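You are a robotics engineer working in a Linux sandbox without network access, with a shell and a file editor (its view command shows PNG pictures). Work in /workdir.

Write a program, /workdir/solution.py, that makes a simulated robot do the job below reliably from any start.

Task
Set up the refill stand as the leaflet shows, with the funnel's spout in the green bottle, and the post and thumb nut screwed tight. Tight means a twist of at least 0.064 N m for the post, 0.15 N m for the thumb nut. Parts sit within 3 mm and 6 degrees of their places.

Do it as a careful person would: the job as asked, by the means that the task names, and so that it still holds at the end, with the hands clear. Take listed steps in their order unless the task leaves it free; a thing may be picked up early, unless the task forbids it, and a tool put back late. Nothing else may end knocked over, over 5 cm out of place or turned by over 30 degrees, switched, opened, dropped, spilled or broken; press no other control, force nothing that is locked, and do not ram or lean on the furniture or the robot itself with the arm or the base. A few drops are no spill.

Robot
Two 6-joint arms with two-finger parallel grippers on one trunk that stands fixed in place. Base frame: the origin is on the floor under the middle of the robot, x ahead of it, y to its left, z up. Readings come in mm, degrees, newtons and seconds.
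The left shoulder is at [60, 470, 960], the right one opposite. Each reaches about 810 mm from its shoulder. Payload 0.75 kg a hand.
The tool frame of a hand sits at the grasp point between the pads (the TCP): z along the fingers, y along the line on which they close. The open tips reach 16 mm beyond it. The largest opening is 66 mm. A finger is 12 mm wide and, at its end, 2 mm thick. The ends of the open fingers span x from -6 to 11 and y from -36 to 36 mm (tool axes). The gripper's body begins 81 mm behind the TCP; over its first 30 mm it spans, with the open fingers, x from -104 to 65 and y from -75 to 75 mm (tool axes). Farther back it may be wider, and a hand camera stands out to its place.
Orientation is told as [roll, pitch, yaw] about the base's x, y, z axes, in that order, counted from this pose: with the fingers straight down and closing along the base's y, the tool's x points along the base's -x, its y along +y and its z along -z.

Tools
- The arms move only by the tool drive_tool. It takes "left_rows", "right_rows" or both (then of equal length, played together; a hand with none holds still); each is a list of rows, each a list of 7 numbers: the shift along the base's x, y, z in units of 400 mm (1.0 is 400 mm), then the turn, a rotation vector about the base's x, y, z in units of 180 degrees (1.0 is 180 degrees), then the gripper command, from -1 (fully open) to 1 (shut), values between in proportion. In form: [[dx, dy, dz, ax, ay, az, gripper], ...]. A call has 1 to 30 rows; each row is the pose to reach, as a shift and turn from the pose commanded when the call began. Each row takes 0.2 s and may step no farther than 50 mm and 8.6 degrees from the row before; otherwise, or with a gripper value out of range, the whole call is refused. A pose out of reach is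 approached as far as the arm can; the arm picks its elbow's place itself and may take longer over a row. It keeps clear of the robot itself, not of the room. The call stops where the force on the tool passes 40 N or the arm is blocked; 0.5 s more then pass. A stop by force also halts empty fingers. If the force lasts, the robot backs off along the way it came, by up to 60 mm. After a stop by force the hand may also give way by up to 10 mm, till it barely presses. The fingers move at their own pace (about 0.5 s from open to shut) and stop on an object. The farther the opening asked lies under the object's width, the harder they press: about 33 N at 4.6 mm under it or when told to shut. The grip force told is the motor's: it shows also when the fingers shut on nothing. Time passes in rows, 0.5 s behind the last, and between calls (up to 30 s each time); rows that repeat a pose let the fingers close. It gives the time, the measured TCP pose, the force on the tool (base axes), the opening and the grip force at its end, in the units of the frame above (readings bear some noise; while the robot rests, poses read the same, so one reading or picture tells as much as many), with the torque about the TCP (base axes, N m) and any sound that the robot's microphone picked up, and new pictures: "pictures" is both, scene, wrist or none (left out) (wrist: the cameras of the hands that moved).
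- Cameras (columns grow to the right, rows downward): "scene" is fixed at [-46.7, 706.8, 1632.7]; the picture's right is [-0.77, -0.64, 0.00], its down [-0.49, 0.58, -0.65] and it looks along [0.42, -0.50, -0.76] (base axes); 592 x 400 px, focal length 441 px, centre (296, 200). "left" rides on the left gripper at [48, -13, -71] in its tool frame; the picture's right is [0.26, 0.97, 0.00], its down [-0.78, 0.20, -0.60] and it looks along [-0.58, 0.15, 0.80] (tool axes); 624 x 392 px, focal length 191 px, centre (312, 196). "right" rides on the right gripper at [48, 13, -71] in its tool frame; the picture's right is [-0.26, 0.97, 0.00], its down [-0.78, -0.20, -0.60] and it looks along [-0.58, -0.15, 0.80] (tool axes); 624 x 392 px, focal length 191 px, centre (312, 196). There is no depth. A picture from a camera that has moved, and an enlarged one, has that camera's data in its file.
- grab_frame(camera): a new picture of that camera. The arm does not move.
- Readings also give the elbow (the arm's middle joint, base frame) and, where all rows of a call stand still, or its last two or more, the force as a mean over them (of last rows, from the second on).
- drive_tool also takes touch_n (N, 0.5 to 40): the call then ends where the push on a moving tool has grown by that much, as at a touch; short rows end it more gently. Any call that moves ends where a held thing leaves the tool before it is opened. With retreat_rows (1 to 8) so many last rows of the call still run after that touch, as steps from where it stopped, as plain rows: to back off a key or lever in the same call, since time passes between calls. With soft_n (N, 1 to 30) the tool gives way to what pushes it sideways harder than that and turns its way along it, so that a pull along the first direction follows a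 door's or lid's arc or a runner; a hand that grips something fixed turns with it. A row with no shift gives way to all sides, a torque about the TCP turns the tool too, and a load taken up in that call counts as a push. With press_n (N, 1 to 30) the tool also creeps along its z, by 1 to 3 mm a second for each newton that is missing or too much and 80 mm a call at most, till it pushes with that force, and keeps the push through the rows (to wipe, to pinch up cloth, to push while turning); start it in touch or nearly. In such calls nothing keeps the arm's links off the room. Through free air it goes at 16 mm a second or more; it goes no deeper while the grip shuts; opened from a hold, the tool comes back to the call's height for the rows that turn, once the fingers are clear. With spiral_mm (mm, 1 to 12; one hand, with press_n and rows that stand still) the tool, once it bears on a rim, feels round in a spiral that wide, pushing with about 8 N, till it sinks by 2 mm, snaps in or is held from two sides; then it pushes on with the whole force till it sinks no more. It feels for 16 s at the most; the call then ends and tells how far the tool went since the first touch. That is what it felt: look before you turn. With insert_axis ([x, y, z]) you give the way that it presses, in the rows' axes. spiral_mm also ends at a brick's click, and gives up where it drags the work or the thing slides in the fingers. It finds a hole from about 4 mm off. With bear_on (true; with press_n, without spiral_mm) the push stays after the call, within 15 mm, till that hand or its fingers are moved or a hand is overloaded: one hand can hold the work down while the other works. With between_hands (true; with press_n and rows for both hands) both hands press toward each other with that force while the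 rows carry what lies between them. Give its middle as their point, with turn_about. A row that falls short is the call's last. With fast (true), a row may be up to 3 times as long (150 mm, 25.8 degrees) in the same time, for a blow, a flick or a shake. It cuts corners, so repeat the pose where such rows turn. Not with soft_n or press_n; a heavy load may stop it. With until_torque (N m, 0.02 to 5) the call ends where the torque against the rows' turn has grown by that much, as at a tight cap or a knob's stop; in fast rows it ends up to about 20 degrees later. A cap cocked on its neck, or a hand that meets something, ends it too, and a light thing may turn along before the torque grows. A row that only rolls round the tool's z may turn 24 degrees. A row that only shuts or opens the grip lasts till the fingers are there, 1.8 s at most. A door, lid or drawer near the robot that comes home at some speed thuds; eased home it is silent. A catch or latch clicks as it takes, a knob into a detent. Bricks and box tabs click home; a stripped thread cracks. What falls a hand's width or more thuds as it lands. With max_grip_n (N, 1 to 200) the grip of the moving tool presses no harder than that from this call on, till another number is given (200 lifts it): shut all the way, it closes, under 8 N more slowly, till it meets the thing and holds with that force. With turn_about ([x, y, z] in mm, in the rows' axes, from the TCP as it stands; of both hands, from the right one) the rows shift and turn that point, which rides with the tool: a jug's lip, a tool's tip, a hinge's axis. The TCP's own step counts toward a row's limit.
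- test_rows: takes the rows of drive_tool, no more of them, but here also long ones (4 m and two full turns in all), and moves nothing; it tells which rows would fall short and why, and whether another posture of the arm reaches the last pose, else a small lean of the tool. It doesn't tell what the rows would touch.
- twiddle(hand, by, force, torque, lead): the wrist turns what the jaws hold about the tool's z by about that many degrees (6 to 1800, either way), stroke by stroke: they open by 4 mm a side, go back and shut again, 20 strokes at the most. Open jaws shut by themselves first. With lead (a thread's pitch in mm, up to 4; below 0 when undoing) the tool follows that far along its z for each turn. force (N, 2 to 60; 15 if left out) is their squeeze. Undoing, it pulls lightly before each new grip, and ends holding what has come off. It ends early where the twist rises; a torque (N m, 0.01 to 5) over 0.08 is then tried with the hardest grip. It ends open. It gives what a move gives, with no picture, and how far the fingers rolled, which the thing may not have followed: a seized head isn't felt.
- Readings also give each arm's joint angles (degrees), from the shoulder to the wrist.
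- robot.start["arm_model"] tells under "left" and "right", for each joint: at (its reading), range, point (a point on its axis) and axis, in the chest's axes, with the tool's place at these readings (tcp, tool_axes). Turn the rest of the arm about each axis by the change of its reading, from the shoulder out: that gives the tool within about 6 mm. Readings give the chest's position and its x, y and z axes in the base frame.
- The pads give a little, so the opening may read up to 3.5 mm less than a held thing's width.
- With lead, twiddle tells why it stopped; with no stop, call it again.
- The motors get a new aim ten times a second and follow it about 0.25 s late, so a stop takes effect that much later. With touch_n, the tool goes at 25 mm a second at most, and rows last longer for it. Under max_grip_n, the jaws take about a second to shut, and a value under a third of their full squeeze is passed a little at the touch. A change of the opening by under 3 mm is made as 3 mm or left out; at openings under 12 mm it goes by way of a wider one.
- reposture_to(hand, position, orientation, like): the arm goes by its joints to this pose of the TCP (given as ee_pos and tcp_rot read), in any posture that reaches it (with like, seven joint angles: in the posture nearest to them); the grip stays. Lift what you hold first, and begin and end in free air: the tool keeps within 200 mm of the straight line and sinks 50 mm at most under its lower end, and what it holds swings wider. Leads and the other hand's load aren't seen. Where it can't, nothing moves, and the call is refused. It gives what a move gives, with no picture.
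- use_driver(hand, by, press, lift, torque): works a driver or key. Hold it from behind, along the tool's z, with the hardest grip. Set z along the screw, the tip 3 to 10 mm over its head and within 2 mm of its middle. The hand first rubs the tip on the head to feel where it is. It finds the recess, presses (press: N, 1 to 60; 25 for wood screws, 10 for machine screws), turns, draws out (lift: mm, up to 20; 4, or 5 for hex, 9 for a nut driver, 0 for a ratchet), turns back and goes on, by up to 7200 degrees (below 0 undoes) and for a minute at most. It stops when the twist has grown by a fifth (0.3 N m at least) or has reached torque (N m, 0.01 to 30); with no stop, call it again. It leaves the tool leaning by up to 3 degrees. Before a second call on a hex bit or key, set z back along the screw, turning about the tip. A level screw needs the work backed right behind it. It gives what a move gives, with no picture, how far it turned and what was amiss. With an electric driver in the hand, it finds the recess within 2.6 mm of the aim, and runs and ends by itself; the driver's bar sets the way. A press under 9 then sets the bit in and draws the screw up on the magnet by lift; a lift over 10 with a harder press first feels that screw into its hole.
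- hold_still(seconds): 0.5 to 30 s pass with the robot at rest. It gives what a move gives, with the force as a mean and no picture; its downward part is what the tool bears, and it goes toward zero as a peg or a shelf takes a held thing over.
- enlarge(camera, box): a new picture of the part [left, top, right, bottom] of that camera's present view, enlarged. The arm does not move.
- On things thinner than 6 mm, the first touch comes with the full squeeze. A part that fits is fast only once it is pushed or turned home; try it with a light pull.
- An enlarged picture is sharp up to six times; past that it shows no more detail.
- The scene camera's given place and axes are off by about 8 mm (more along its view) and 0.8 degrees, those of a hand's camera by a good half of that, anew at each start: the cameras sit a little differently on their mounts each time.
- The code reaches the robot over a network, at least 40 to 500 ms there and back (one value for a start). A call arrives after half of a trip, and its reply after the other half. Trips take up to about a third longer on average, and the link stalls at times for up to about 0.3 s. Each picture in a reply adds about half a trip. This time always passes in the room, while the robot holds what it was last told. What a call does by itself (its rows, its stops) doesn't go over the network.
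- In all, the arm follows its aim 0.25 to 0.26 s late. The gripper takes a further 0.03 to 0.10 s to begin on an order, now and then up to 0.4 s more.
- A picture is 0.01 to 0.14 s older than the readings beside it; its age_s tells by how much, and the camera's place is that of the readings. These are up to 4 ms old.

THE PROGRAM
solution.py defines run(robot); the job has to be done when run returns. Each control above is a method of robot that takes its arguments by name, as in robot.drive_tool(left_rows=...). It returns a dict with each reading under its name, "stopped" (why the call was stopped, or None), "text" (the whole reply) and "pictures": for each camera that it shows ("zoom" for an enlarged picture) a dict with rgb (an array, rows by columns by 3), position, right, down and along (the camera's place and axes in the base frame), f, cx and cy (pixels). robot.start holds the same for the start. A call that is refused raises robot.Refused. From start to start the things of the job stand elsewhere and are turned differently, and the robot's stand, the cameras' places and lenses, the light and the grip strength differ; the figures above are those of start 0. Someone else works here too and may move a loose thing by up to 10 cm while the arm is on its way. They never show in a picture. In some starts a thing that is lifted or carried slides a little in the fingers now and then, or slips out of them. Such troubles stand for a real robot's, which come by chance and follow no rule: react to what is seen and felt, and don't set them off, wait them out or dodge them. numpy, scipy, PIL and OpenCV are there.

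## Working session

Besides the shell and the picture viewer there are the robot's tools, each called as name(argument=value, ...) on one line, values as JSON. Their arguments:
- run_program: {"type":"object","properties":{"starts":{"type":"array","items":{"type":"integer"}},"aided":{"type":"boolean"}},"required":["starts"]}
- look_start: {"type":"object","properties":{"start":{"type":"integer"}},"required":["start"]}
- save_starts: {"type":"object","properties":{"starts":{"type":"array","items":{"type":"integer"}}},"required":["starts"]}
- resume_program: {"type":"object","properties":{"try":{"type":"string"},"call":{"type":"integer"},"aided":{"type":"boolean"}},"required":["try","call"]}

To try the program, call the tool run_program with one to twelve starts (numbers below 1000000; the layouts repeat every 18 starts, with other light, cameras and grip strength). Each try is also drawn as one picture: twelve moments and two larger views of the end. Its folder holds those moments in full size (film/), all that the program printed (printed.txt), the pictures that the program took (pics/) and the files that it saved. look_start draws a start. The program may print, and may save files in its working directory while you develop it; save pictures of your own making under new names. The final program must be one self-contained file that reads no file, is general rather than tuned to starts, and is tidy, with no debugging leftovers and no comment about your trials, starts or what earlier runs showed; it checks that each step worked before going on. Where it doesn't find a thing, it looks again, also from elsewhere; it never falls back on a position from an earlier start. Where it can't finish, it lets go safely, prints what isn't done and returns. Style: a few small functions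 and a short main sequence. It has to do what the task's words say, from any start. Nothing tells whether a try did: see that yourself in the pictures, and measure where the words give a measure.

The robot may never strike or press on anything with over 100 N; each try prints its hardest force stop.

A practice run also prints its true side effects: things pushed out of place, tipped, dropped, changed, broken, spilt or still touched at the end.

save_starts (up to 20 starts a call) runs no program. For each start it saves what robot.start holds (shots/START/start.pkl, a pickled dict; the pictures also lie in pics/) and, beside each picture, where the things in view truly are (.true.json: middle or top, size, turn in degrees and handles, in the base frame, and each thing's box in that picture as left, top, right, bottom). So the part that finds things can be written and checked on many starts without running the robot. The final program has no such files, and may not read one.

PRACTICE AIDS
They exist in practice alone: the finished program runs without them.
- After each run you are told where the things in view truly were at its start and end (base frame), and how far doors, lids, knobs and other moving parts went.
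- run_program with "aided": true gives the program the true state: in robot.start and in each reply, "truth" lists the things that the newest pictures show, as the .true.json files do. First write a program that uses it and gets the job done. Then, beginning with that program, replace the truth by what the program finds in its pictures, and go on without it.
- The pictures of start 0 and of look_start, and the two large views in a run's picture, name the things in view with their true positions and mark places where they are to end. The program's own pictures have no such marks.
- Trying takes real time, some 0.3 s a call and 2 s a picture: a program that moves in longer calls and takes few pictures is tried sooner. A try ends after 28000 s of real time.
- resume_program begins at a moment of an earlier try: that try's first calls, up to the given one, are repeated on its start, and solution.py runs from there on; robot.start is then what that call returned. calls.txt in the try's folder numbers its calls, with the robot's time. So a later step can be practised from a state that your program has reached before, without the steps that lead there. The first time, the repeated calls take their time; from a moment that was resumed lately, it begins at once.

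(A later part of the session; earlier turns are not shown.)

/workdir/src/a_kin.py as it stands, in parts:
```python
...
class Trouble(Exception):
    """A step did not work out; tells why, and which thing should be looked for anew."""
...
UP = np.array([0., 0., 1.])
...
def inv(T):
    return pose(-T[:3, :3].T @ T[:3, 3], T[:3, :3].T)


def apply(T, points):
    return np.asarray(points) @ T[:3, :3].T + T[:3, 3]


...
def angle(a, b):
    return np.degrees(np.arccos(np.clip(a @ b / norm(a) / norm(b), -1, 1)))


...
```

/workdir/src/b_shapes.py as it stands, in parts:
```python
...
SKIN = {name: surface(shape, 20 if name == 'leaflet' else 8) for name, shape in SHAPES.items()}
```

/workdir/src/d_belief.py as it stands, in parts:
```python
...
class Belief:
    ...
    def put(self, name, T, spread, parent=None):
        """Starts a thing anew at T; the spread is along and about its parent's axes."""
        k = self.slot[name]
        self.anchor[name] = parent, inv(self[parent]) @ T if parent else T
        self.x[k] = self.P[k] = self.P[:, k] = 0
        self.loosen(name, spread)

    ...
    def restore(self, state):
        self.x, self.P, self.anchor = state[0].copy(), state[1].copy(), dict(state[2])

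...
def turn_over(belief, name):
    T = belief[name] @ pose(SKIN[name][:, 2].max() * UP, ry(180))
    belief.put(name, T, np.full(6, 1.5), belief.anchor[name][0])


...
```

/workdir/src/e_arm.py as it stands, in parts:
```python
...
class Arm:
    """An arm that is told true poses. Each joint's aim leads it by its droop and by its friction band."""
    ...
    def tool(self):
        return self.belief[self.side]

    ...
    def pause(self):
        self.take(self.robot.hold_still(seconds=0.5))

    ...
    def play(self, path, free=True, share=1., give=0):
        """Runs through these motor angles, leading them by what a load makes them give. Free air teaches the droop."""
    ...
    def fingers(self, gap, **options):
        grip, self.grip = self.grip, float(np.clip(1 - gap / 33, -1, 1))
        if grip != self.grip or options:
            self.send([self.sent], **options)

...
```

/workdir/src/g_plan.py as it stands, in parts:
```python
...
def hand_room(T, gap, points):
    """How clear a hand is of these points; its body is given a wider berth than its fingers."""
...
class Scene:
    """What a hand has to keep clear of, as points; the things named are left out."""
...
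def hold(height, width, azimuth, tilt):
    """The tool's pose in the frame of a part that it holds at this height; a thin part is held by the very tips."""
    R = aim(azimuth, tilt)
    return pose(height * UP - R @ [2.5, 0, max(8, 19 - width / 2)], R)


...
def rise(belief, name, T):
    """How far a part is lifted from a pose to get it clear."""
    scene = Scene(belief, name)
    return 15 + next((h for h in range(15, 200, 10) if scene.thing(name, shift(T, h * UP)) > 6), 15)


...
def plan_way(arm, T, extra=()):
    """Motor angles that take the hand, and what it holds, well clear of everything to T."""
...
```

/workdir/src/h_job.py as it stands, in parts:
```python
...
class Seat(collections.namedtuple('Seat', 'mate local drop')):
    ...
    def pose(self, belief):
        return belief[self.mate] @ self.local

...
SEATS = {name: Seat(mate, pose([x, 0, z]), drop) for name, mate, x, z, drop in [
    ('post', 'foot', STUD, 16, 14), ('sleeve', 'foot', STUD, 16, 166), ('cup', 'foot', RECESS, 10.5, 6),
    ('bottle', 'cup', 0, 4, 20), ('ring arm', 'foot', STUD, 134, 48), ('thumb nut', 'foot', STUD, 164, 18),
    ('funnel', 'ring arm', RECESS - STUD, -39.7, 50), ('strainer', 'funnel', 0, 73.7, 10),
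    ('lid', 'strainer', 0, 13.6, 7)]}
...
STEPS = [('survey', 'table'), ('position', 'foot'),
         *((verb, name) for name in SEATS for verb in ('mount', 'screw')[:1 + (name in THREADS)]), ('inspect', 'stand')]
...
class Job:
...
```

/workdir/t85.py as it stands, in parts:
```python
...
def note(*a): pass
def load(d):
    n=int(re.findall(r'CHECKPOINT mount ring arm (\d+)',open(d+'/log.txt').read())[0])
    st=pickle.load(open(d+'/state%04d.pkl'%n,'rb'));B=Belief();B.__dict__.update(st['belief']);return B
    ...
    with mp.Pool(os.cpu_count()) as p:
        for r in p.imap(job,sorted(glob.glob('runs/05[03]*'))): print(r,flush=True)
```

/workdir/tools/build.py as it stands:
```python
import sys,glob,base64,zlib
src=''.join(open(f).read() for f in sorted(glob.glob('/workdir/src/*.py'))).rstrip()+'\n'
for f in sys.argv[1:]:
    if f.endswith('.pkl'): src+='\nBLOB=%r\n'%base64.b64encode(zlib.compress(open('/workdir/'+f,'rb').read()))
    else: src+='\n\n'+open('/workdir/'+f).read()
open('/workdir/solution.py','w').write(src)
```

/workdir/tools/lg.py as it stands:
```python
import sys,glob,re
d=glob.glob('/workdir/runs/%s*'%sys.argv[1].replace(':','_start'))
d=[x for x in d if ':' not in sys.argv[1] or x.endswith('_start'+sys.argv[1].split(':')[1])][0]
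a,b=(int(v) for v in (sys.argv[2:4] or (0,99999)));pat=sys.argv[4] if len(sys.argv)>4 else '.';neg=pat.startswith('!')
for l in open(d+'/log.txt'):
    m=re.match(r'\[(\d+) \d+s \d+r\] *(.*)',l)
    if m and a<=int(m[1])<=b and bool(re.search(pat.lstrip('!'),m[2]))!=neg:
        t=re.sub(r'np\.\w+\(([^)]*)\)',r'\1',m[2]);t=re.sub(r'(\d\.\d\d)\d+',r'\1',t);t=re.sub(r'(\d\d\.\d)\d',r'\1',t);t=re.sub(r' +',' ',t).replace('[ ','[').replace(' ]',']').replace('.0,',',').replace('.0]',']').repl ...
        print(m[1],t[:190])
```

```bash
cd /workdir; cat > e.py <<'EOF'
from tools.sub import sub
sub('g_plan',"'thumb nut': [(10.5, 28), (4, 28)]","'thumb nut': [(10.5, 28), (2, 28)]")
sub('g_plan',"""    scene, lift = Scene(belief, name, extra=[apply(T, SKIN[name])]), lift or rise(belief, name, T)
""","""    scene, lift = Scene(belief, name, extra=[apply(T, SKIN[name])]), lift or rise(belief, name, T)
    others = Scene(belief, name).points
""")
sub('g_plan',"""        yield abs(tilt) / 12""","""        if name == 'thumb nut':  # the fingers must not also shut on the hub under it, which is just as wide
            costs[[hand_room(T @ G, width, others) < 2.5 for G in grasps]] = np.inf
        yield abs(tilt) / 12""")
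sub('h',"""        elif ('mount', name) in self.done:
            belief.restore(before)
""","""        elif ('mount', name) in self.done:
            belief.restore(before)
        elif name == 'thumb nut' and angle(was[0][:3, 2], belief[name][:3, 2]) > 90:
            turn_over(belief, name)
""")
EOF
python3 e.py
cat > exp2.py <<'EOF'
STEPS[:] = STEPS[:STEPS.index(('screw', 'thumb nut')) + 1]
_mount0 = Job.mount
def _mount1(self, name):
    if name == 'thumb nut' and not getattr(self, 'faked', 0):
        self.faked = 1; turn_over(self.belief, name); note('FAKED FLIP')
    _mount0(self, name)
Job.mount = _mount1
EOF
sed -i "s/sorted(glob.glob('runs\/05\[03\]\*'))/sorted(glob.glob('runs\/05[03]*'))[::3]/" t85.py; time python3 t85.py; python3 tools/build.py devlog.py runs/053_start160/state0536.pkl exp2.py
```

```text
050_start142 table: None | 2 l h10.5 lean20 <- r h2.0 lean180 post: None | 4 r h10.5 lean0 <- l h2.0 lean105
050_start145 table: None | 7 l h10.5 lean60 <- r h2.0 lean165 post: None | 16 r h10.5 lean0 <- l h2.0 lean90
050_start148 table: None | 6 l h10.5 lean45 <- r h2.0 lean180 post: None | 3 r h10.5 lean0 <- l h2.0 lean105
050_start151 table: None | 16 l h10.5 lean60 <- r h2.0 lean135 post: None | None
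053_start154 table: None | 2 l h10.5 lean10 <- r h2.0 lean180 post: None | 3 r h10.5 lean0 <- l h2.0 lean105
053_start157 table: None | 6 l h10.5 lean45 <- r h2.0 lean165 post: None | 3 r h10.5 lean0 <- l h2.0 lean105
053_start160 table: None | 4 l h10.5 lean30 <- r h2.0 lean180 post: None | 3 r h10.5 lean0 <- l h2.0 lean120
053_start163 table: None | 8 l h10.5 lean60 <- r h2.0 lean180 post: None | None
real	2m23.614s
user	4m34.412s
sys	0m0.224s
```

```bash
cd /workdir; cat > t86.py <<'EOF'
from t85 import *
for d in 'runs/053_start160','runs/053_start163','runs/050_start151','runs/050_start142':
    B=load(d);n='thumb nut'
    B.put(n,SEATS[n].pose(B),np.ones(6),'foot');turn_over(B,n);T=B[n]
    print((inv(B['foot'])@B['ring arm'])[:3,3],(inv(B['foot'])@T)[:3,3],angle(B['foot'][:3,2],B['ring arm'][:3,2]))
    o=Scene(B,n).points
    for t in 180,165,105: print(t,np.array([hand_room(T@hold(2,28,a,t),28,o) for a in range(0,360,45)]))
EOF
python3 t86.py
```

```text
[-50.5   1.  136.2] [-50.   0. 178.] 1.5389842055273109
180 [1.8 2.  1.5 1.6 1.9 2.  1.5 1.6]
165 [1.6 1.2 1.5 0.6 1.6 2.1 0.8 1.9]
105 [ 2.7  2.8  2.7  2.5  2.7 -4.1  2.5  2.6]
[-51.1  -0.8 137.4] [-50.   0. 178.] 1.4457081062920685
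180 [0.6 0.3 0.3 0.8 0.6 0.3 0.3 0.8]
165 [0.4 0.8 0.3 1.3 0.3 0.3 0.3 0.8]
105 [1.7 1.4 1.3 1.9 1.7 1.2 1.4 1.9]
[-50.9   0.6 137.3] [-50.   0. 178.] 1.6547886726995447
180 [0.9 0.9 0.5 0.5 0.9 0.9 0.5 0.5]
165 [0.7 0.4 0.5 0.7 0.4 1.4 0.5 1. ]
105 [2.  2.1 1.5 1.6 1.9 1.9 1.5 1.5]
[-50.4   0.8 136.4] [-50.   0. 178.] 1.5655464840069573
180 [1.5 1.9 1.3 1.4 1.5 1.9 1.3 1.4]
165 [1.4 1.1 1.2 0.7 1.5 1.9 1.  1.7]
105 [ 2.7  2.7  2.5  2.3  2.7 -5.   2.3  2.4]
```

```bash
cd /workdir; cat > e.py <<'EOF'
from tools.sub import sub
sub('g_plan',"""    scene, lift = Scene(belief, name, extra=[apply(T, SKIN[name])]), lift or rise(belief, name, T)
    others = Scene(belief, name).points
""","""    skin = apply(T, SKIN[name])
    scene, lift = Scene(belief, name, extra=[skin]), lift or rise(belief, name, T)
""")
sub('g_plan',"""        if name == 'thumb nut':  # the fingers must not also shut on the hub under it, which is just as wide
            costs[[hand_room(T @ G, width, others) < 2.5 for G in grasps]] = np.inf
""","""        if apply(T, height * UP)[2] < skin[:, 2].min() + 5:  # the fingers would also shut on what it rests on
            costs[:] = np.inf
""")
EOF
python3 e.py; time python3 t85.py; python3 tools/build.py devlog.py runs/053_start160/state0536.pkl exp2.py
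```

```text
050_start142 table: None | 2 l h10.5 lean20 <- r h2.0 lean180 post: None | -0 l h10.5 lean20 <- r h2.0 lean180
050_start145 table: None | 7 l h10.5 lean60 <- r h2.0 lean165 post: None | 7 l h10.5 lean60 <- r h2.0 lean180
050_start148 table: None | 6 l h10.5 lean45 <- r h2.0 lean180 post: None | 4 l h10.5 lean45 <- r h2.0 lean180
050_start151 table: None | 16 l h10.5 lean60 <- r h2.0 lean135 post: None | 4 l h10.5 lean45 <- r h2.0 lean180
053_start154 table: None | 2 l h10.5 lean10 <- r h2.0 lean180 post: None | -2 r h10.5 lean0 <- l h2.0 lean165
053_start157 table: None | 6 l h10.5 lean45 <- r h2.0 lean165 post: None | 4 l h10.5 lean45 <- r h2.0 lean180
053_start160 table: None | 4 l h10.5 lean30 <- r h2.0 lean180 post: None | 1 l h10.5 lean30 <- r h2.0 lean180
053_start163 table: None | 8 l h10.5 lean60 <- r h2.0 lean180 post: None | 8 l h10.5 lean60 <- r h2.0 lean180
real	1m50.872s
user	3m34.128s
sys	0m0.191s
```

```bash
cd /workdir; python3 tools/build.py devlog.py exp2.py
```

```text
(no output)
```

run_program(starts=[142,145,151,154,160,163], aided=true)

```text
start 142: the program ran to its end; ended at 1407 s after 884 calls; force stops 0; side effects: none; picture: runs/055_start142/film.png
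truly, at the start (base frame, mm): stand foot middle [378.0, -69.0, 765.0], turned 17.0 degrees; spacer sleeve middle [417.0, -333.0, 815.0], turned -90.0 degrees; ring arm middle [352.0, -247.0, 771.0], turned -91.0 degrees; bottle cup middle [331.0, 291.0, 766.0], turned 8.0 degrees; refill bottle middle [421.0, 15.0, 780.0], turned -165.0 degrees; funnel middle [271.0, 170.0, 798.0], turned -2.0 degrees; strainer middle [295.0, 59.0, 765.0], turned -109.0 degrees; funnel lid middle [423.0, 258.0, 770.0], turned 71.0 degrees; post middle [416.0, -233.0, 839.0], turned -90.0 degrees; thumb nut middle [341.0, -342.0, 763.0], turned -27.0 degrees; funnel board middle [350.0, 175.0, 781.0], turned -90.0 degrees; refill stand leaflet middle [663.0, 68.0, 883.0], turned -90.0 degrees; post board middle [352.0, -279.0, 775.0], turned -90.0 degrees; crumpled wet wipe middle [594.0, -226.0, 762.0], its own corners [[528.0, -187.0, 778.0], [560.0, -263.0, 753.0], [630.0, -280.0, 770.0], [619.0, -183.0, 753.0]], 54% lying open
truly, at the end (base frame, mm): stand foot middle [357.0, -49.0, 765.0], turned 47.0 degrees; spacer sleeve middle [324.0, -85.0, 825.0], turned -162.0 degrees; ring arm middle [353.0, -54.0, 899.0], turned 47.0 degrees; bottle cup middle [376.0, -29.0, 772.0], turned 40.0 degrees; refill bottle middle [377.0, -30.0, 810.0], turned -73.0 degrees; funnel middle [271.0, 170.0, 798.0], turned -2.0 degrees; strainer middle [295.0, 59.0, 765.0], turned -109.0 degrees; funnel lid middle [423.0, 258.0, 770.0], turned 71.0 degrees; post middle [323.0, -86.0, 849.0], turned -172.0 degrees; thumb nut middle [323.0, -86.0, 921.0], turned 51.0 degrees; post board middle [351.0, -280.0, 775.0], turned -90.0 degrees; funnel board middle [350.0, 175.0, 781.0], turned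 -90.0 degrees
The stand is set up.

start 145: the program ran to its end; ended at 1193 s after 821 calls; force stops 0; side effects: none; picture: runs/055_start145/film.png
truly, at the start (base frame, mm): stand foot middle [484.0, -81.0, 765.0], turned 158.0 degrees; spacer sleeve middle [516.0, -389.0, 815.0], turned -99.0 degrees; ring arm middle [444.0, -339.0, 771.0], turned -93.0 degrees; bottle cup middle [371.0, 215.0, 768.0], turned -91.0 degrees; refill bottle middle [480.0, 250.0, 802.0], turned 12.0 degrees; funnel middle [546.0, 91.0, 792.0], turned 68.0 degrees; strainer middle [540.0, 174.0, 766.0], turned 171.0 degrees; funnel lid middle [433.0, 155.0, 770.0], turned -91.0 degrees; post middle [532.0, -290.0, 839.0], turned -99.0 degrees; thumb nut middle [378.0, -223.0, 763.0], turned -72.0 degrees; funnel board middle [437.0, 155.0, 781.0], turned -91.0 degrees; post board middle [461.0, -324.0, 775.0], turned -99.0 degrees; refill stand leaflet middle [729.0, 151.0, 883.0], turned -96.0 degrees
truly, at the end (base frame, mm): stand foot middle [414.0, -103.0, 765.0], turned 128.0 degrees; spacer sleeve middle [445.0, -142.0, 825.0], turned 92.0 degrees; ring arm middle [418.0, -108.0, 899.0], turned 128.0 degrees; bottle cup middle [397.0, -81.0, 772.0], turned 136.0 degrees; refill bottle middle [397.0, -82.0, 810.0], turned -134.0 degrees; funnel middle [546.0, 91.0, 792.0], turned 68.0 degrees; strainer middle [540.0, 174.0, 766.0], turned 171.0 degrees; funnel lid middle [433.0, 155.0, 770.0], turned -91.0 degrees; post middle [444.0, -142.0, 849.0], turned 125.0 degrees; thumb nut middle [445.0, -142.0, 921.0], turned 33.0 degrees; post board middle [460.0, -325.0, 775.0], turned -99.0 degrees
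The stand is set up.

start 151: the program ran to its end; ended at 1241 s after 856 calls; force stops 0; side effects: none; picture: runs/055_start151/film.png
truly, at the start (base frame, mm): stand foot middle [491.0, -38.0, 765.0], turned 31.0 degrees; spacer sleeve middle [558.0, -328.0, 815.0], turned -89.0 degrees; ring arm middle [456.0, -349.0, 771.0], turned -172.0 degrees; bottle cup middle [433.0, 317.0, 768.0], turned 169.0 degrees; refill bottle middle [512.0, 332.0, 802.0], turned 34.0 degrees; funnel middle [561.0, 135.0, 798.0], turned -158.0 degrees; strainer middle [403.0, 114.0, 765.0], turned 91.0 degrees; funnel lid middle [481.0, 231.0, 770.0], turned -86.0 degrees; post middle [556.0, -228.0, 839.0], turned -89.0 degrees; thumb nut middle [392.0, -178.0, 762.0], turned 5.0 degrees; post board middle [492.0, -274.0, 775.0], turned -89.0 degrees; funnel board middle [485.0, 231.0, 781.0], turned -86.0 degrees; crumpled wet wipe middle [744.0, -176.0, 762.0], its own corners [[678.0, -137.0, 778.0], [710.0, -213.0, 753.0], [780.0, -230.0, 770.0], [769.0, -133.0, 753.0]], 54% lying open
truly, at the end (base frame, mm): stand foot middle [443.0, -57.0, 765.0], turned 43.0 degrees; spacer sleeve middle [407.0, -91.0, 825.0], turned -76.0 degrees; ring arm middle [438.0, -61.0, 899.0], turned 43.0 degrees; bottle cup middle [464.0, -38.0, 772.0], turned 32.0 degrees; refill bottle middle [464.0, -38.0, 810.0], turned 27.0 degrees; funnel middle [561.0, 135.0, 798.0], turned -158.0 degrees; strainer middle [403.0, 114.0, 765.0], turned 91.0 degrees; funnel lid middle [481.0, 231.0, 770.0], turned -86.0 degrees; post middle [407.0, -91.0, 849.0], turned 44.0 degrees; thumb nut middle [407.0, -91.0, 921.0], turned 84.0 degrees; post board middle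 [490.0, -274.0, 775.0], turned -89.0 degrees
Trying again: the ring arm is not where it was.
The stand is set up.

start 154: the program ran to its end; ended at 1558 s after 943 calls; force stops 0; side effects: none; picture: runs/055_start154/film.png
truly, at the start (base frame, mm): stand foot middle [343.0, -21.0, 765.0], turned 15.0 degrees; spacer sleeve middle [421.0, -332.0, 815.0], turned -87.0 degrees; ring arm middle [345.0, -280.0, 771.0], turned -87.0 degrees; bottle cup middle [249.0, 330.0, 768.0], turned -94.0 degrees; refill bottle middle [352.0, 340.0, 802.0], turned -177.0 degrees; funnel middle [415.0, 158.0, 792.0], turned -30.0 degrees; strainer middle [294.0, 185.0, 766.0], turned -35.0 degrees; funnel lid middle [308.0, 268.0, 770.0], turned -94.0 degrees; post middle [416.0, -232.0, 839.0], turned -87.0 degrees; thumb nut middle [275.0, -214.0, 763.0], turned -10.0 degrees; post board middle [353.0, -280.0, 775.0], turned -87.0 degrees; funnel board middle [312.0, 267.0, 781.0], turned -94.0 degrees; refill stand leaflet middle [597.0, 216.0, 883.0], turned -93.0 degrees; crumpled wet wipe middle [594.0, -176.0, 762.0], its own corners [[528.0, -137.0, 778.0], [560.0, -213.0, 753.0], [630.0, -230.0, 770.0], [619.0, -133.0, 753.0]], 54% lying open; fresh wet wipe middle [640.0, -291.0, 760.0], its own corners [[564.0, -272.0, 760.0], [565.0, -310.0, 760.0], [715.0, -310.0, 760.0], [714.0, -272.0, 760.0]], 65% lying open; pack of wet wipes middle [640.0, -292.0, 759.0]
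truly, at the end (base frame, mm): stand foot middle [333.0, -24.0, 765.0], turned 48.0 degrees; spacer sleeve middle [299.0, -60.0, 825.0], turned -129.0 degrees; ring arm middle [328.0, -28.0, 899.0], turned 48.0 degrees; bottle cup middle [351.0, -3.0, 772.0], turned 152.0 degrees; refill bottle middle [350.0, -2.0, 810.0], turned 109.0 degrees; funnel lid middle [308.0, 268.0, 770.0], turned -94.0 degrees; post middle [299.0, -60.0, 849.0], turned -33.0 degrees; thumb nut middle [299.0, -60.0, 921.0], turned -91.0 degrees; funnel board middle [312.0, 267.0, 781.0], turned -94.0 degrees; post board middle [353.0, -280.0, 775.0], turned -88.0 degrees
truly, parts that move: foot talc flip lid turns from 0 (shut) to 150 (open) degrees: -0 at the start, -0 to -0 on the way, -0 at the end
Trying again: the thumb nut is not where it was.
Trying again: the thumb nut cannot be set down as it is held.
The stand is set up.

start 160: the program ran to its end; ended at 1345 s after 913 calls; force stops 0; side effects: none; picture: runs/055_start160/film.png
truly, at the start (base frame, mm): stand foot middle [378.0, -69.0, 765.0], turned 17.0 degrees; spacer sleeve middle [417.0, -333.0, 815.0], turned -90.0 degrees; ring arm middle [352.0, -247.0, 771.0], turned -91.0 degrees; bottle cup middle [331.0, 291.0, 766.0], turned 8.0 degrees; refill bottle middle [421.0, 15.0, 780.0], turned -165.0 degrees; funnel middle [271.0, 170.0, 798.0], turned -2.0 degrees; strainer middle [295.0, 59.0, 765.0], turned -109.0 degrees; funnel lid middle [423.0, 258.0, 770.0], turned 71.0 degrees; post middle [416.0, -233.0, 839.0], turned -90.0 degrees; thumb nut middle [341.0, -342.0, 763.0], turned -27.0 degrees; post board middle [352.0, -279.0, 775.0], turned -90.0 degrees; funnel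 board middle [350.0, 175.0, 781.0], turned -90.0 degrees; crumpled wet wipe middle [594.0, -226.0, 762.0], its own corners [[528.0, -187.0, 778.0], [560.0, -263.0, 753.0], [630.0, -280.0, 770.0], [619.0, -183.0, 753.0]], 54% lying open; refill stand leaflet middle [663.0, 68.0, 883.0], turned -90.0 degrees
truly, at the end (base frame, mm): stand foot middle [361.0, -57.0, 765.0], turned 51.0 degrees; spacer sleeve middle [330.0, -96.0, 825.0], turned 53.0 degrees; ring arm middle [357.0, -62.0, 899.0], turned 51.0 degrees; bottle cup middle [379.0, -36.0, 772.0], turned -137.0 degrees; refill bottle middle [379.0, -36.0, 810.0], turned 39.0 degrees; funnel middle [271.0, 170.0, 798.0], turned -2.0 degrees; strainer middle [295.0, 59.0, 765.0], turned -109.0 degrees; funnel lid middle [423.0, 258.0, 770.0], turned 71.0 degrees; post middle [329.0, -95.0, 849.0], turned 65.0 degrees; thumb nut middle [329.0, -95.0, 921.0], turned -106.0 degrees; post board middle [351.0, -279.0, 775.0], turned -90.0 degrees; funnel board middle [350.0, 175.0, 781.0], turned -90.0 degrees
Trying again: the thumb nut is not where it was.
Trying again: the thumb nut cannot be set down as it is held.
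The stand is set up.

start 163: the program ran to its end; ended at 1329 s after 875 calls; force stops 0; side effects: none; picture: runs/055_start163/film.png
truly, at the start (base frame, mm): stand foot middle [484.0, -81.0, 765.0], turned 158.0 degrees; spacer sleeve middle [516.0, -389.0, 815.0], turned -99.0 degrees; ring arm middle [444.0, -339.0, 771.0], turned -93.0 degrees; bottle cup middle [371.0, 215.0, 768.0], turned -91.0 degrees; refill bottle middle [480.0, 250.0, 802.0], turned 12.0 degrees; funnel middle [546.0, 91.0, 792.0], turned 68.0 degrees; strainer middle [540.0, 174.0, 766.0], turned 171.0 degrees; funnel lid middle [433.0, 156.0, 770.0], turned -91.0 degrees; post middle [532.0, -290.0, 839.0], turned -99.0 degrees; thumb nut middle [378.0, -223.0, 763.0], turned -72.0 degrees; post board middle [461.0, -324.0, 775.0], turned -99.0 degrees; funnel board middle [437.0, 155.0, 781.0], turned -91.0 degrees; crumpled wet wipe middle [694.0, -226.0, 762.0], its own corners [[628.0, -187.0, 778.0], [660.0, -263.0, 753.0], [730.0, -280.0, 770.0], [719.0, -183.0, 753.0]], 54% lying open; refill stand leaflet middle [729.0, 152.0, 883.0], turned -96.0 degrees
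truly, at the end (base frame, mm): stand foot middle [417.0, -109.0, 765.0], turned 134.0 degrees; spacer sleeve middle [452.0, -145.0, 825.0], turned 69.0 degrees; ring arm middle [421.0, -114.0, 899.0], turned 135.0 degrees; bottle cup middle [397.0, -90.0, 772.0], turned 114.0 degrees; refill bottle middle [397.0, -90.0, 810.0], turned -57.0 degrees; funnel middle [546.0, 91.0, 792.0], turned 68.0 degrees; post middle [452.0, -145.0, 849.0], turned 168.0 degrees; thumb nut middle [452.0, -145.0, 921.0], turned -97.0 degrees; post board middle [460.0, -325.0, 775.0], turned -99.0 degrees
truly, parts that move: night lotion flip lid turns from 0 (shut) to 150 (open) degrees: -0 at the start, -0 to -0 on the way, -0 at the end; elbow rub flip lid turns from 0 (shut) to 150 (open) degrees: -0 at the start, -0 to -0 on the way, -0 at the end
The stand is set up.
```

```bash
cd /workdir; for s in 142 145 151 154 160 163; do echo "== $s"; a=$(grep "FAKED" runs/055_start$s/log.txt | sed 's/^\[\([0-9]*\).*/\1/'); python3 tools/lg.py 055:$s $a 9999 'plan|in hand|sits|seen|TROUBLE|twist|STEP|place|again'; done
```

```text
== 142
557 STEP mount thumb nut
557 sits thumb nut [-178.3 -188.1 -148.6] 178.6 -105.3
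557 plan thumb nut (2.20, 'left') 20.0 28 relay
557 plan thumb nut (5.31, 'right') 180.0 28 None
573 in hand [3.27 -0.16 6.19] [-0. 0.01 1.] 26.4
596 in hand [6.19 0.17 18.3] [-0.33 -0. -0.94] 26.4
596 place 2.48
622 seen [0.38 1.34 -0.49] 1.32
628 sits thumb nut [-0.15 1.33 -6.47] 1.77 150.5
628 plan thumb nut (-0.27, 'left') 20.0 28 relay
628 plan thumb nut (2.75, 'right') 180.0 28 None
648 in hand [3.1 -0.08 5.41] [-0. 0. 1.] 26.4
670 in hand [5.82 0.14 20] [-0.33 -0. -0.94] 26.4
670 place 2.35
691 seen [0.24 0.45 0.28] 1.62
697 sits thumb nut [0.37 1.5 0.91] 1.44 -150.5
698 STEP screw thumb nut
871 twist [0. 0.07 0.11 0.13 0.15 0.2 0.22 0.23 0.27]
== 145
497 STEP mount thumb nut
497 sits thumb nut [-24.3 102.8 -150.2] 178.3 33.9
497 plan thumb nut (7.97, 'left') 60.0 28 relay
497 plan thumb nut (3.88, 'right') 165.0 28 None
512 in hand [1.7 -0.61 5.68] [0.27 0.03 0.96] 26.5
539 in hand [11.0 0.11 9.75] [-0.87 0. -0.5] 26.3
539 place 2.38
564 seen [-0.25 -0.39 3.47] 0.85
570 again thumb nut 0.81
570 sits thumb nut [-0.24 -0.6 -6.02] 1.40 44.4
570 plan thumb nut (6.63, 'left') 60.0 28 relay
570 plan thumb nut (2.81, 'right') 180.0 28 None
588 in hand [3.62 -0.33 4.4] [0.02 -0. 1.] 26.5
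610 in hand [13.9 -1.45 11.6] [-0.91 -0.04 -0.42] 26.5
610 place 3.07
627 seen [-0.81 -0.01 1.51] 1.24
633 sits thumb nut [-3.33 1.24 -0.68] 6.77 6.45
634 STEP screw thumb nut
808 twist [0. 0.15 0.14 0.12 0.14 0.21 0.22 0.24 0.27]
== 151
526 STEP mount thumb nut
526 sits thumb nut [-70.1 -49.4 -151.9] 155.4 -139.4
526 plan thumb nut (7.93, 'left') 30.0 28 relay
526 plan thumb nut (3.95, 'right') 120.0 28 None
542 in hand [5.18 0.15 7.08] [-0.89 -0.03 0.46] 26.5
569 in hand [6.7 0.23 18.2] [-0.49 -0.01 -0.87] 26.5
569 place 4.31
585 seen [-0.18 -0.54 -6.02] 0.65
591 sits thumb nut [-0.64 -0. -5.81] 1.06 170.7
591 plan thumb nut (2.47, 'left') 30.0 28 relay
591 plan thumb nut (2.83, 'right') 180.0 28 None
611 in hand [2.83 0.03 6.37] [-0.03 -0.02 1.] 26.9
634 in hand [7.42 0.14 17.9] [-0.49 0.01 -0.87] 26.9
634 place 4.22
658 seen [-0.23 -1.06 1.28] 0.79
664 sits thumb nut [-0.29 -0.31 1.27] 0.85 -150.6
665 STEP screw thumb nut
843 twist [0. 0.02 0.15 0.17 0.17 0.22 0.26 0.31]
== 154
512 STEP mount thumb nut
512 sits thumb nut [-131.3 -86.2 -150.9] 177.7 15.9
512 plan thumb nut (1.53, 'left') 10.0 28 relay
512 plan thumb nut (5.71, 'right') 180.0 28 None
528 in hand [2.92 -0.03 5.02] [0.07 -0.03 1.] 26.6
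554 in hand [3.83 0.28 18.5] [-0.17 0.01 -0.99] 26.6
554 place 2.38
579 seen [-1.13 -1.08 -7.61] 0.49
585 sits thumb nut [-0.3 0.04 -5.94] 0.45 -165.4
585 plan thumb nut (-2.10, 'right') 0.00 28 relay
585 plan thumb nut (2.87, 'left') 165.0 28 None
602 in hand [2.41 0.78 5.98] [-0.34 0.1 0.94] 27.4
612 again thumb nut 0.48
612 TROUBLE the thumb nut is not where it was thumb nut
618 STEP mount thumb nut
620 place inf
620 TROUBLE the thumb nut cannot be set down as it is held None
624 place inf
624 place inf
624 place inf
624 place inf
624 place inf
624 place inf
643 STEP mount thumb nut
643 sits thumb nut [-1.01 -0.67 8.44] 176.8 -176.8
643 plan thumb nut (-2.09, 'right') 0.00 28 relay
643 plan thumb nut (2.88, 'left') 165.0 28 None
665 in hand [2.75 0.29 5.75] [-0.21 0.02 0.98] 26.6
692 in hand [0.35 -0.29 20.1] [0. 0.02 -1.] 26.6
692 place 2.27
710 seen [-0.09 -0.59 10.1] 1.21
726 seen [2.31 0.47 11.7] 1.09
743 seen [-0.57 -0.53 0.93] 0.57
749 sits thumb nut [-0.65 -0.47 1.36] 1.33 -29.7
750 STEP screw thumb nut
771 again ring arm 0.60
778 again ring arm 0.66
930 twist [0. 0.08 0.14 0.34 0.23]
== 160
526 STEP mount thumb nut
526 sits thumb nut [-185.9 -165.8 -149.1] 178.7 -63.2
526 plan thumb nut (4.15, 'left') 30.0 28 relay
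526 plan thumb nut (5.79, 'right') 180.0 28 None
543 in hand [2.56 -0.2 5.59] [0.01 0. 1.] 26.2
568 in hand [7.07 0.24 17.3] [-0.5 -0. -0.87] 26.2
568 place 2.34
588 seen [-0.55 1.36 -6.46] 0.56
594 sits thumb nut [-0.28 1.34 -6.62] 2.07 -109.8
594 plan thumb nut (1.12, 'left') 30.0 28 relay
594 plan thumb nut (2.82, 'right') 180.0 28 None
612 in hand [3.72 -0.54 1.84] [0.05 0.03 1.] 26.9
621 again thumb nut 0.54
621 TROUBLE the thumb nut is not where it was thumb nut
627 STEP mount thumb nut
628 place inf
628 TROUBLE the thumb nut cannot be set down as it is held None
631 place inf
631 place inf
631 place inf
631 place inf
631 place inf
631 place inf
650 STEP mount thumb nut
650 sits thumb nut [-0.65 1.07 7.27] 178.5 75.6
650 plan thumb nut (1.21, 'left') 30.0 28 relay
650 plan thumb nut (2.88, 'right') 180.0 28 None
670 in hand [1.03 -0.2 4.83] [0.06 -0.01 1.] 26.9
693 in hand [7.24 0.29 19.3] [-0.5 -0.01 -0.87] 26.6
693 place 2.29
715 seen [-0.04 1.15 0.39] 1.13
721 sits thumb nut [-0. 1.85 1.01] 1.98 139.3
722 STEP screw thumb nut
739 again ring arm 0.80
900 twist [0. 0.05 0.17 0.03 0.18 0.17 0.24 0.22 0.28]
== 163
537 STEP mount thumb nut
537 sits thumb nut [-4.63 108.7 -150.6] 178.8 -84.6
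537 plan thumb nut (7.46, 'left') 60.0 28 relay
537 plan thumb nut (2.75, 'right') 180.0 28 None
557 in hand [2.34 -0.03 5.85] [-0. -0. 1.] 26.4
574 again thumb nut 0.66
584 in hand [13.2 0.03 12.4] [-0.85 0.02 -0.53] 26.3
584 place 2.40
607 seen [0.36 0.2 -3.6] 2.78
613 sits thumb nut [1.36 0.39 -5.2] 2.00 171.9
613 plan thumb nut (7.25, 'left') 60.0 28 relay
613 plan thumb nut (2.79, 'right') 180.0 28 None
631 in hand [1.65 -0.17 4.24] [-0.05 0.01 1.] 26.5
645 again thumb nut 0.65
655 in hand [12.2 0.29 13.3] [-0.85 0.01 -0.53] 26.5
655 place 2.40
688 seen [0.29 -0.05 1.62] 1.66
694 sits thumb nut [-0.66 -0.3 1.05] 0.54 170.9
695 STEP screw thumb nut
862 twist [0. 0.13 0.1 0.23 0.22 0.27 0.32]
```

```bash
cd /workdir; export OMP_NUM_THREADS=1; python3 tools/lg.py 055:154 595 645; python3 tools/lg.py 055:160 605 652; cat tools/looks.py | head -30; python3 tools/looks.py 055:154 602:z 607:z 612:w 612:z; cp v/a.png v/b1.png; python3 tools/looks.py 055:160 612:z 617:z 621:w 621:z; cp v/a.png v/b2.png
```

```text
595 look left {funnelB:.76 postB:.82 foot:.81 cup:.34 strainer:.64 funnel:.63 lid:.72 post:.79 sleeve:.77 ringarm:.80 thumbnut:.76}
595 aside by thumb nut 22 [-0.95 -0.56 -19.6]
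602 look left {funnelB:.76 postB:.84 foot:.61 strainer:.61 lid:.74 sleeve:.83 ringarm:.30 thumbnut:.70}
602 in hand [2.41 0.78 5.98] [-0.34 0.1 0.94] 27.4
607 look left {thumbnut:.75}
612 look right {funnelB:.74 foot:.80 bottle:.67 strainer:.51 lid:.68 post:.63 sleeve:.76 ringarm:.12 thumbnut:.31}
612 again thumb nut 0.48
612 TROUBLE the thumb nut is not where it was thumb nut
613 CHECKPOINT trouble 613
618 ring arm err [26.9 -5.46 -180.3] tilt 1.1/102 yaw 48.8/159.0 [295, -19, 1080] @ 618
618 thumb nut err [-5.12 0.71 3.5] tilt 70.6/77 yaw 131.2/-173.0 [317, -6, 1038] @ 618
618 STEP mount thumb nut
620 place inf
620 TROUBLE the thumb nut cannot be set down as it is held None
621 CHECKPOINT trouble 621
624 place inf
624 place inf
624 place inf
624 place inf
624 place inf
624 place inf
633 look left {funnelB:.77 postB:.81 foot:.82 cup:.78 strainer:.59 funnel:.58 lid:.72 post:.77 ringarm:.83 thumbnut:.86}
643 review thumb nut {funnelB:.76 postB:.77 foot:.80 cup:.79 bottle:.64 strainer:.58 funnel:.55 lid:.68 post:.70 sleeve:.75 ringarm:.69 thumbnut:.57}
643 review thumb nut {funnelB:.76 postB:.77 foot:.81 cup:.79 bottle:.65 strainer:.56 funnel:.55 lid:.68 post:.70 sleeve:.75 ringarm:.70 thumbnut:.59}
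643 hint thumb nut 0.70 1.00
643 hint thumb nut 0.71 1.00
643 hint thumb nut 0.71 1.00
643 find thumb nut [] 0.71
643 thumb nut err [-4.64 3.35 0.52] tilt 176.8/179 yaw -128.0/-44.0 [299, -60, 921] @ 643
643 STEP mount thumb nut
643 sits thumb nut [-1.01 -0.67 8.44] 176.8 -176.8
643 aside [405. -140. 750.] None
643 aside [300. -215. 756.] None
643 aside [450. -95. 750.] None
643 aside [240. 85. 750.] None
643 aside [465. -155. 750.] None
643 aside [300. -275. 756.] None
643 plan thumb nut (-2.09, 'right') 0.00 28 relay
643 plan thumb nut (2.88, 'left') 165.0 28 None
612 look right {postB:.82 foot:.39 cup:.69 bottle:.38 post:.01 sleeve:.82 ringarm:.06 thumbnut:.82}
612 in hand [3.72 -0.54 1.84] [0.05 0.03 1.] 26.9
617 look right {funnelB:.75 funnel:.47 lid:.81 thumbnut:.81}
621 look left {postB:.85 post:.70 ringarm:.10 thumbnut:.36}
621 again thumb nut 0.54
621 TROUBLE the thumb nut is not where it was thumb nut
622 CHECKPOINT trouble 622
627 ring arm err [59.8 -54.4 -98.8] tilt 0.9/59 yaw 52.2/-129.0 [296, -2, 997] @ 627
627 thumb nut err [-0.48 4.19 0.45] tilt 123.0/120 yaw -28.3/164.0 [312, 0, 1043] @ 627
627 STEP mount thumb nut
628 place inf
628 TROUBLE the thumb nut cannot be set down as it is held None
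629 CHECKPOINT trouble 629
631 place inf
631 place inf
631 place inf
631 place inf
631 place inf
631 place inf
640 look right {postB:.81 foot:.84 cup:.73 bottle:.52 post:.83 sleeve:.83 ringarm:.59 thumbnut:.82}
650 review thumb nut {funnelB:.71 postB:.78 foot:.77 cup:.74 bottle:.69 strainer:.61 funnel:.73 lid:.73 post:.61 sleeve:.82 ringarm:.69 thumbnut:.61}
650 review thumb nut {funnelB:.72 postB:.78 foot:.76 cup:.75 bottle:.70 strainer:.57 funnel:.73 lid:.75 post:.61 sleeve:.83 ringarm:.69 thumbnut:.64}
650 hint thumb nut 0.68 1.00
650 hint thumb nut 0.68 1.00
650 hint thumb nut 0.67 1.00
650 find thumb nut [] 0.68
650 thumb nut err [-0.9 2.89 -0.63] tilt 178.9/179 yaw 127.0/-49.0 [330, -95, 921] @ 650
650 STEP mount thumb nut
650 sits thumb nut [-0.65 1.07 7.27] 178.5 75.6
650 aside [291. -215. 756.] None
650 aside [456. -155. 750.] None
650 aside [336. -275. 756.] None
650 aside [276. -275. 756.] None
650 aside [381. -320. 756.] None
650 aside [321. -335. 756.] None
650 plan thumb nut (1.21, 'left') 30.0 28 relay
650 plan thumb nut (2.88, 'right') 180.0 28 None
import sys;sys.path.insert(0,'/workdir')
from dev import *
# usage: looks.py rundir call[:which] ...   (which: w wide, z zoom)
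run=sys.argv[1];ims=[]
for a in sys.argv[2:]:
    n,_,w=a.partition(':');B,pics,d=load_look(run,int(n))
    for p in ([pics[0]] if w=='w' else pics[1:] if w=='z' else pics):
        im=draw(p,B.camera(p)[0],B.world(),1);cv2.putText(im,n,(5,20),0,.7,(255,255,255),2);ims.append(im)
if len(ims)>4: ims=[cv2.resize(i,None,fx=.8,fy=.8,interpolation=cv2.INTER_AREA) for i in ims]
save('/workdir/v/a.png',ims,2 if len(ims)<=4 else 3)
```

View /workdir/v/b1.png

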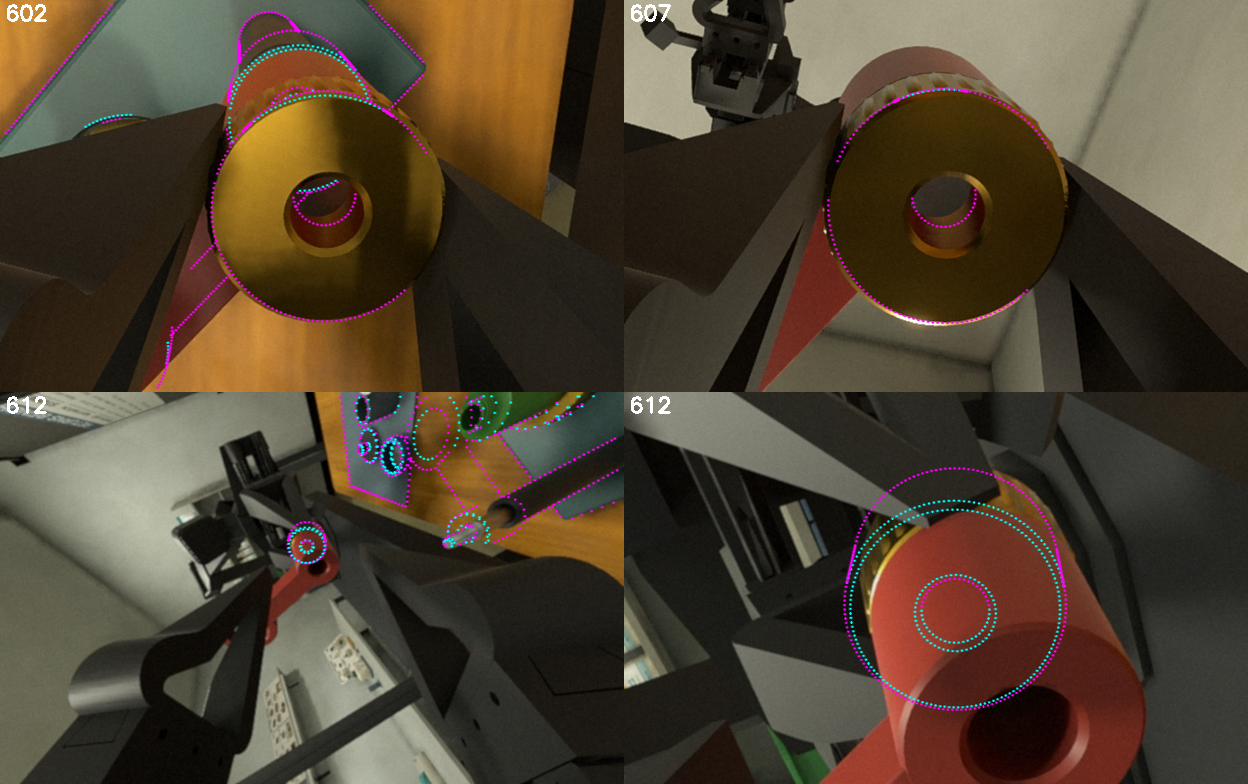

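View /workdir/v/b2.png

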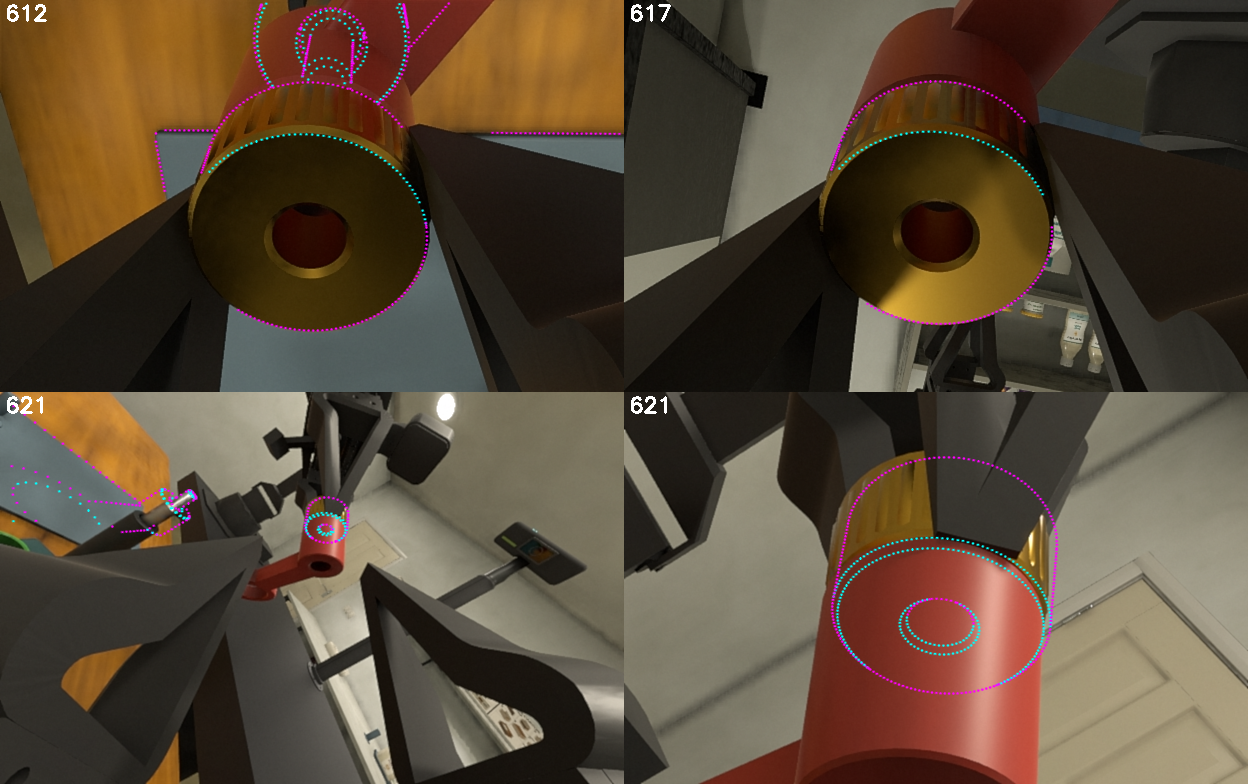

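```bash
cd /workdir; cat > e.py <<'EOF'
from tools.sub import sub
sub('g_plan',"'thumb nut': [(10.5, 28), (2, 28)]","'thumb nut': [(10.5, 28), (-1, 28)]")
EOF
python3 e.py
cat > exp3.py <<'EOF'
# practice only: drops a few parts in mid carry
_travel0 = Arm.travel
_DROP = {}
def _travel1(self, T, extra=()):
    if not _DROP:
        _DROP['rng'] = rng = np.random.default_rng(int(self.robot.start['pictures']['scene']['rgb'].sum()) % 100000)
        _DROP['todo'] = set(rng.choice([n for n in SEATS if n != 'thumb nut'], 2, replace=False)) | {'thumb nut'}
        note('WILL DROP', _DROP['todo'])
    if self.held in _DROP['todo']:
        _DROP['todo'].discard(self.held)
        path = plan_way(self, T, extra); k = max(1, int(len(path) * _DROP['rng'].uniform(0.1, 0.8)))
        self.play(path[:k]); note('DROPPING', self.held, k, len(path), self.tool[:3, 3])
        self.fingers(min(66, self.gap + 10)); self.pause(); self.fingers(0); self.pause()
        raise Trouble('the %s arm stopped: faked slip' % self.side)
    return _travel0(self, T, extra)
Arm.travel = _travel1
EOF
python3 tools/build.py devlog.py exp3.py
```

```text
(no output)
```

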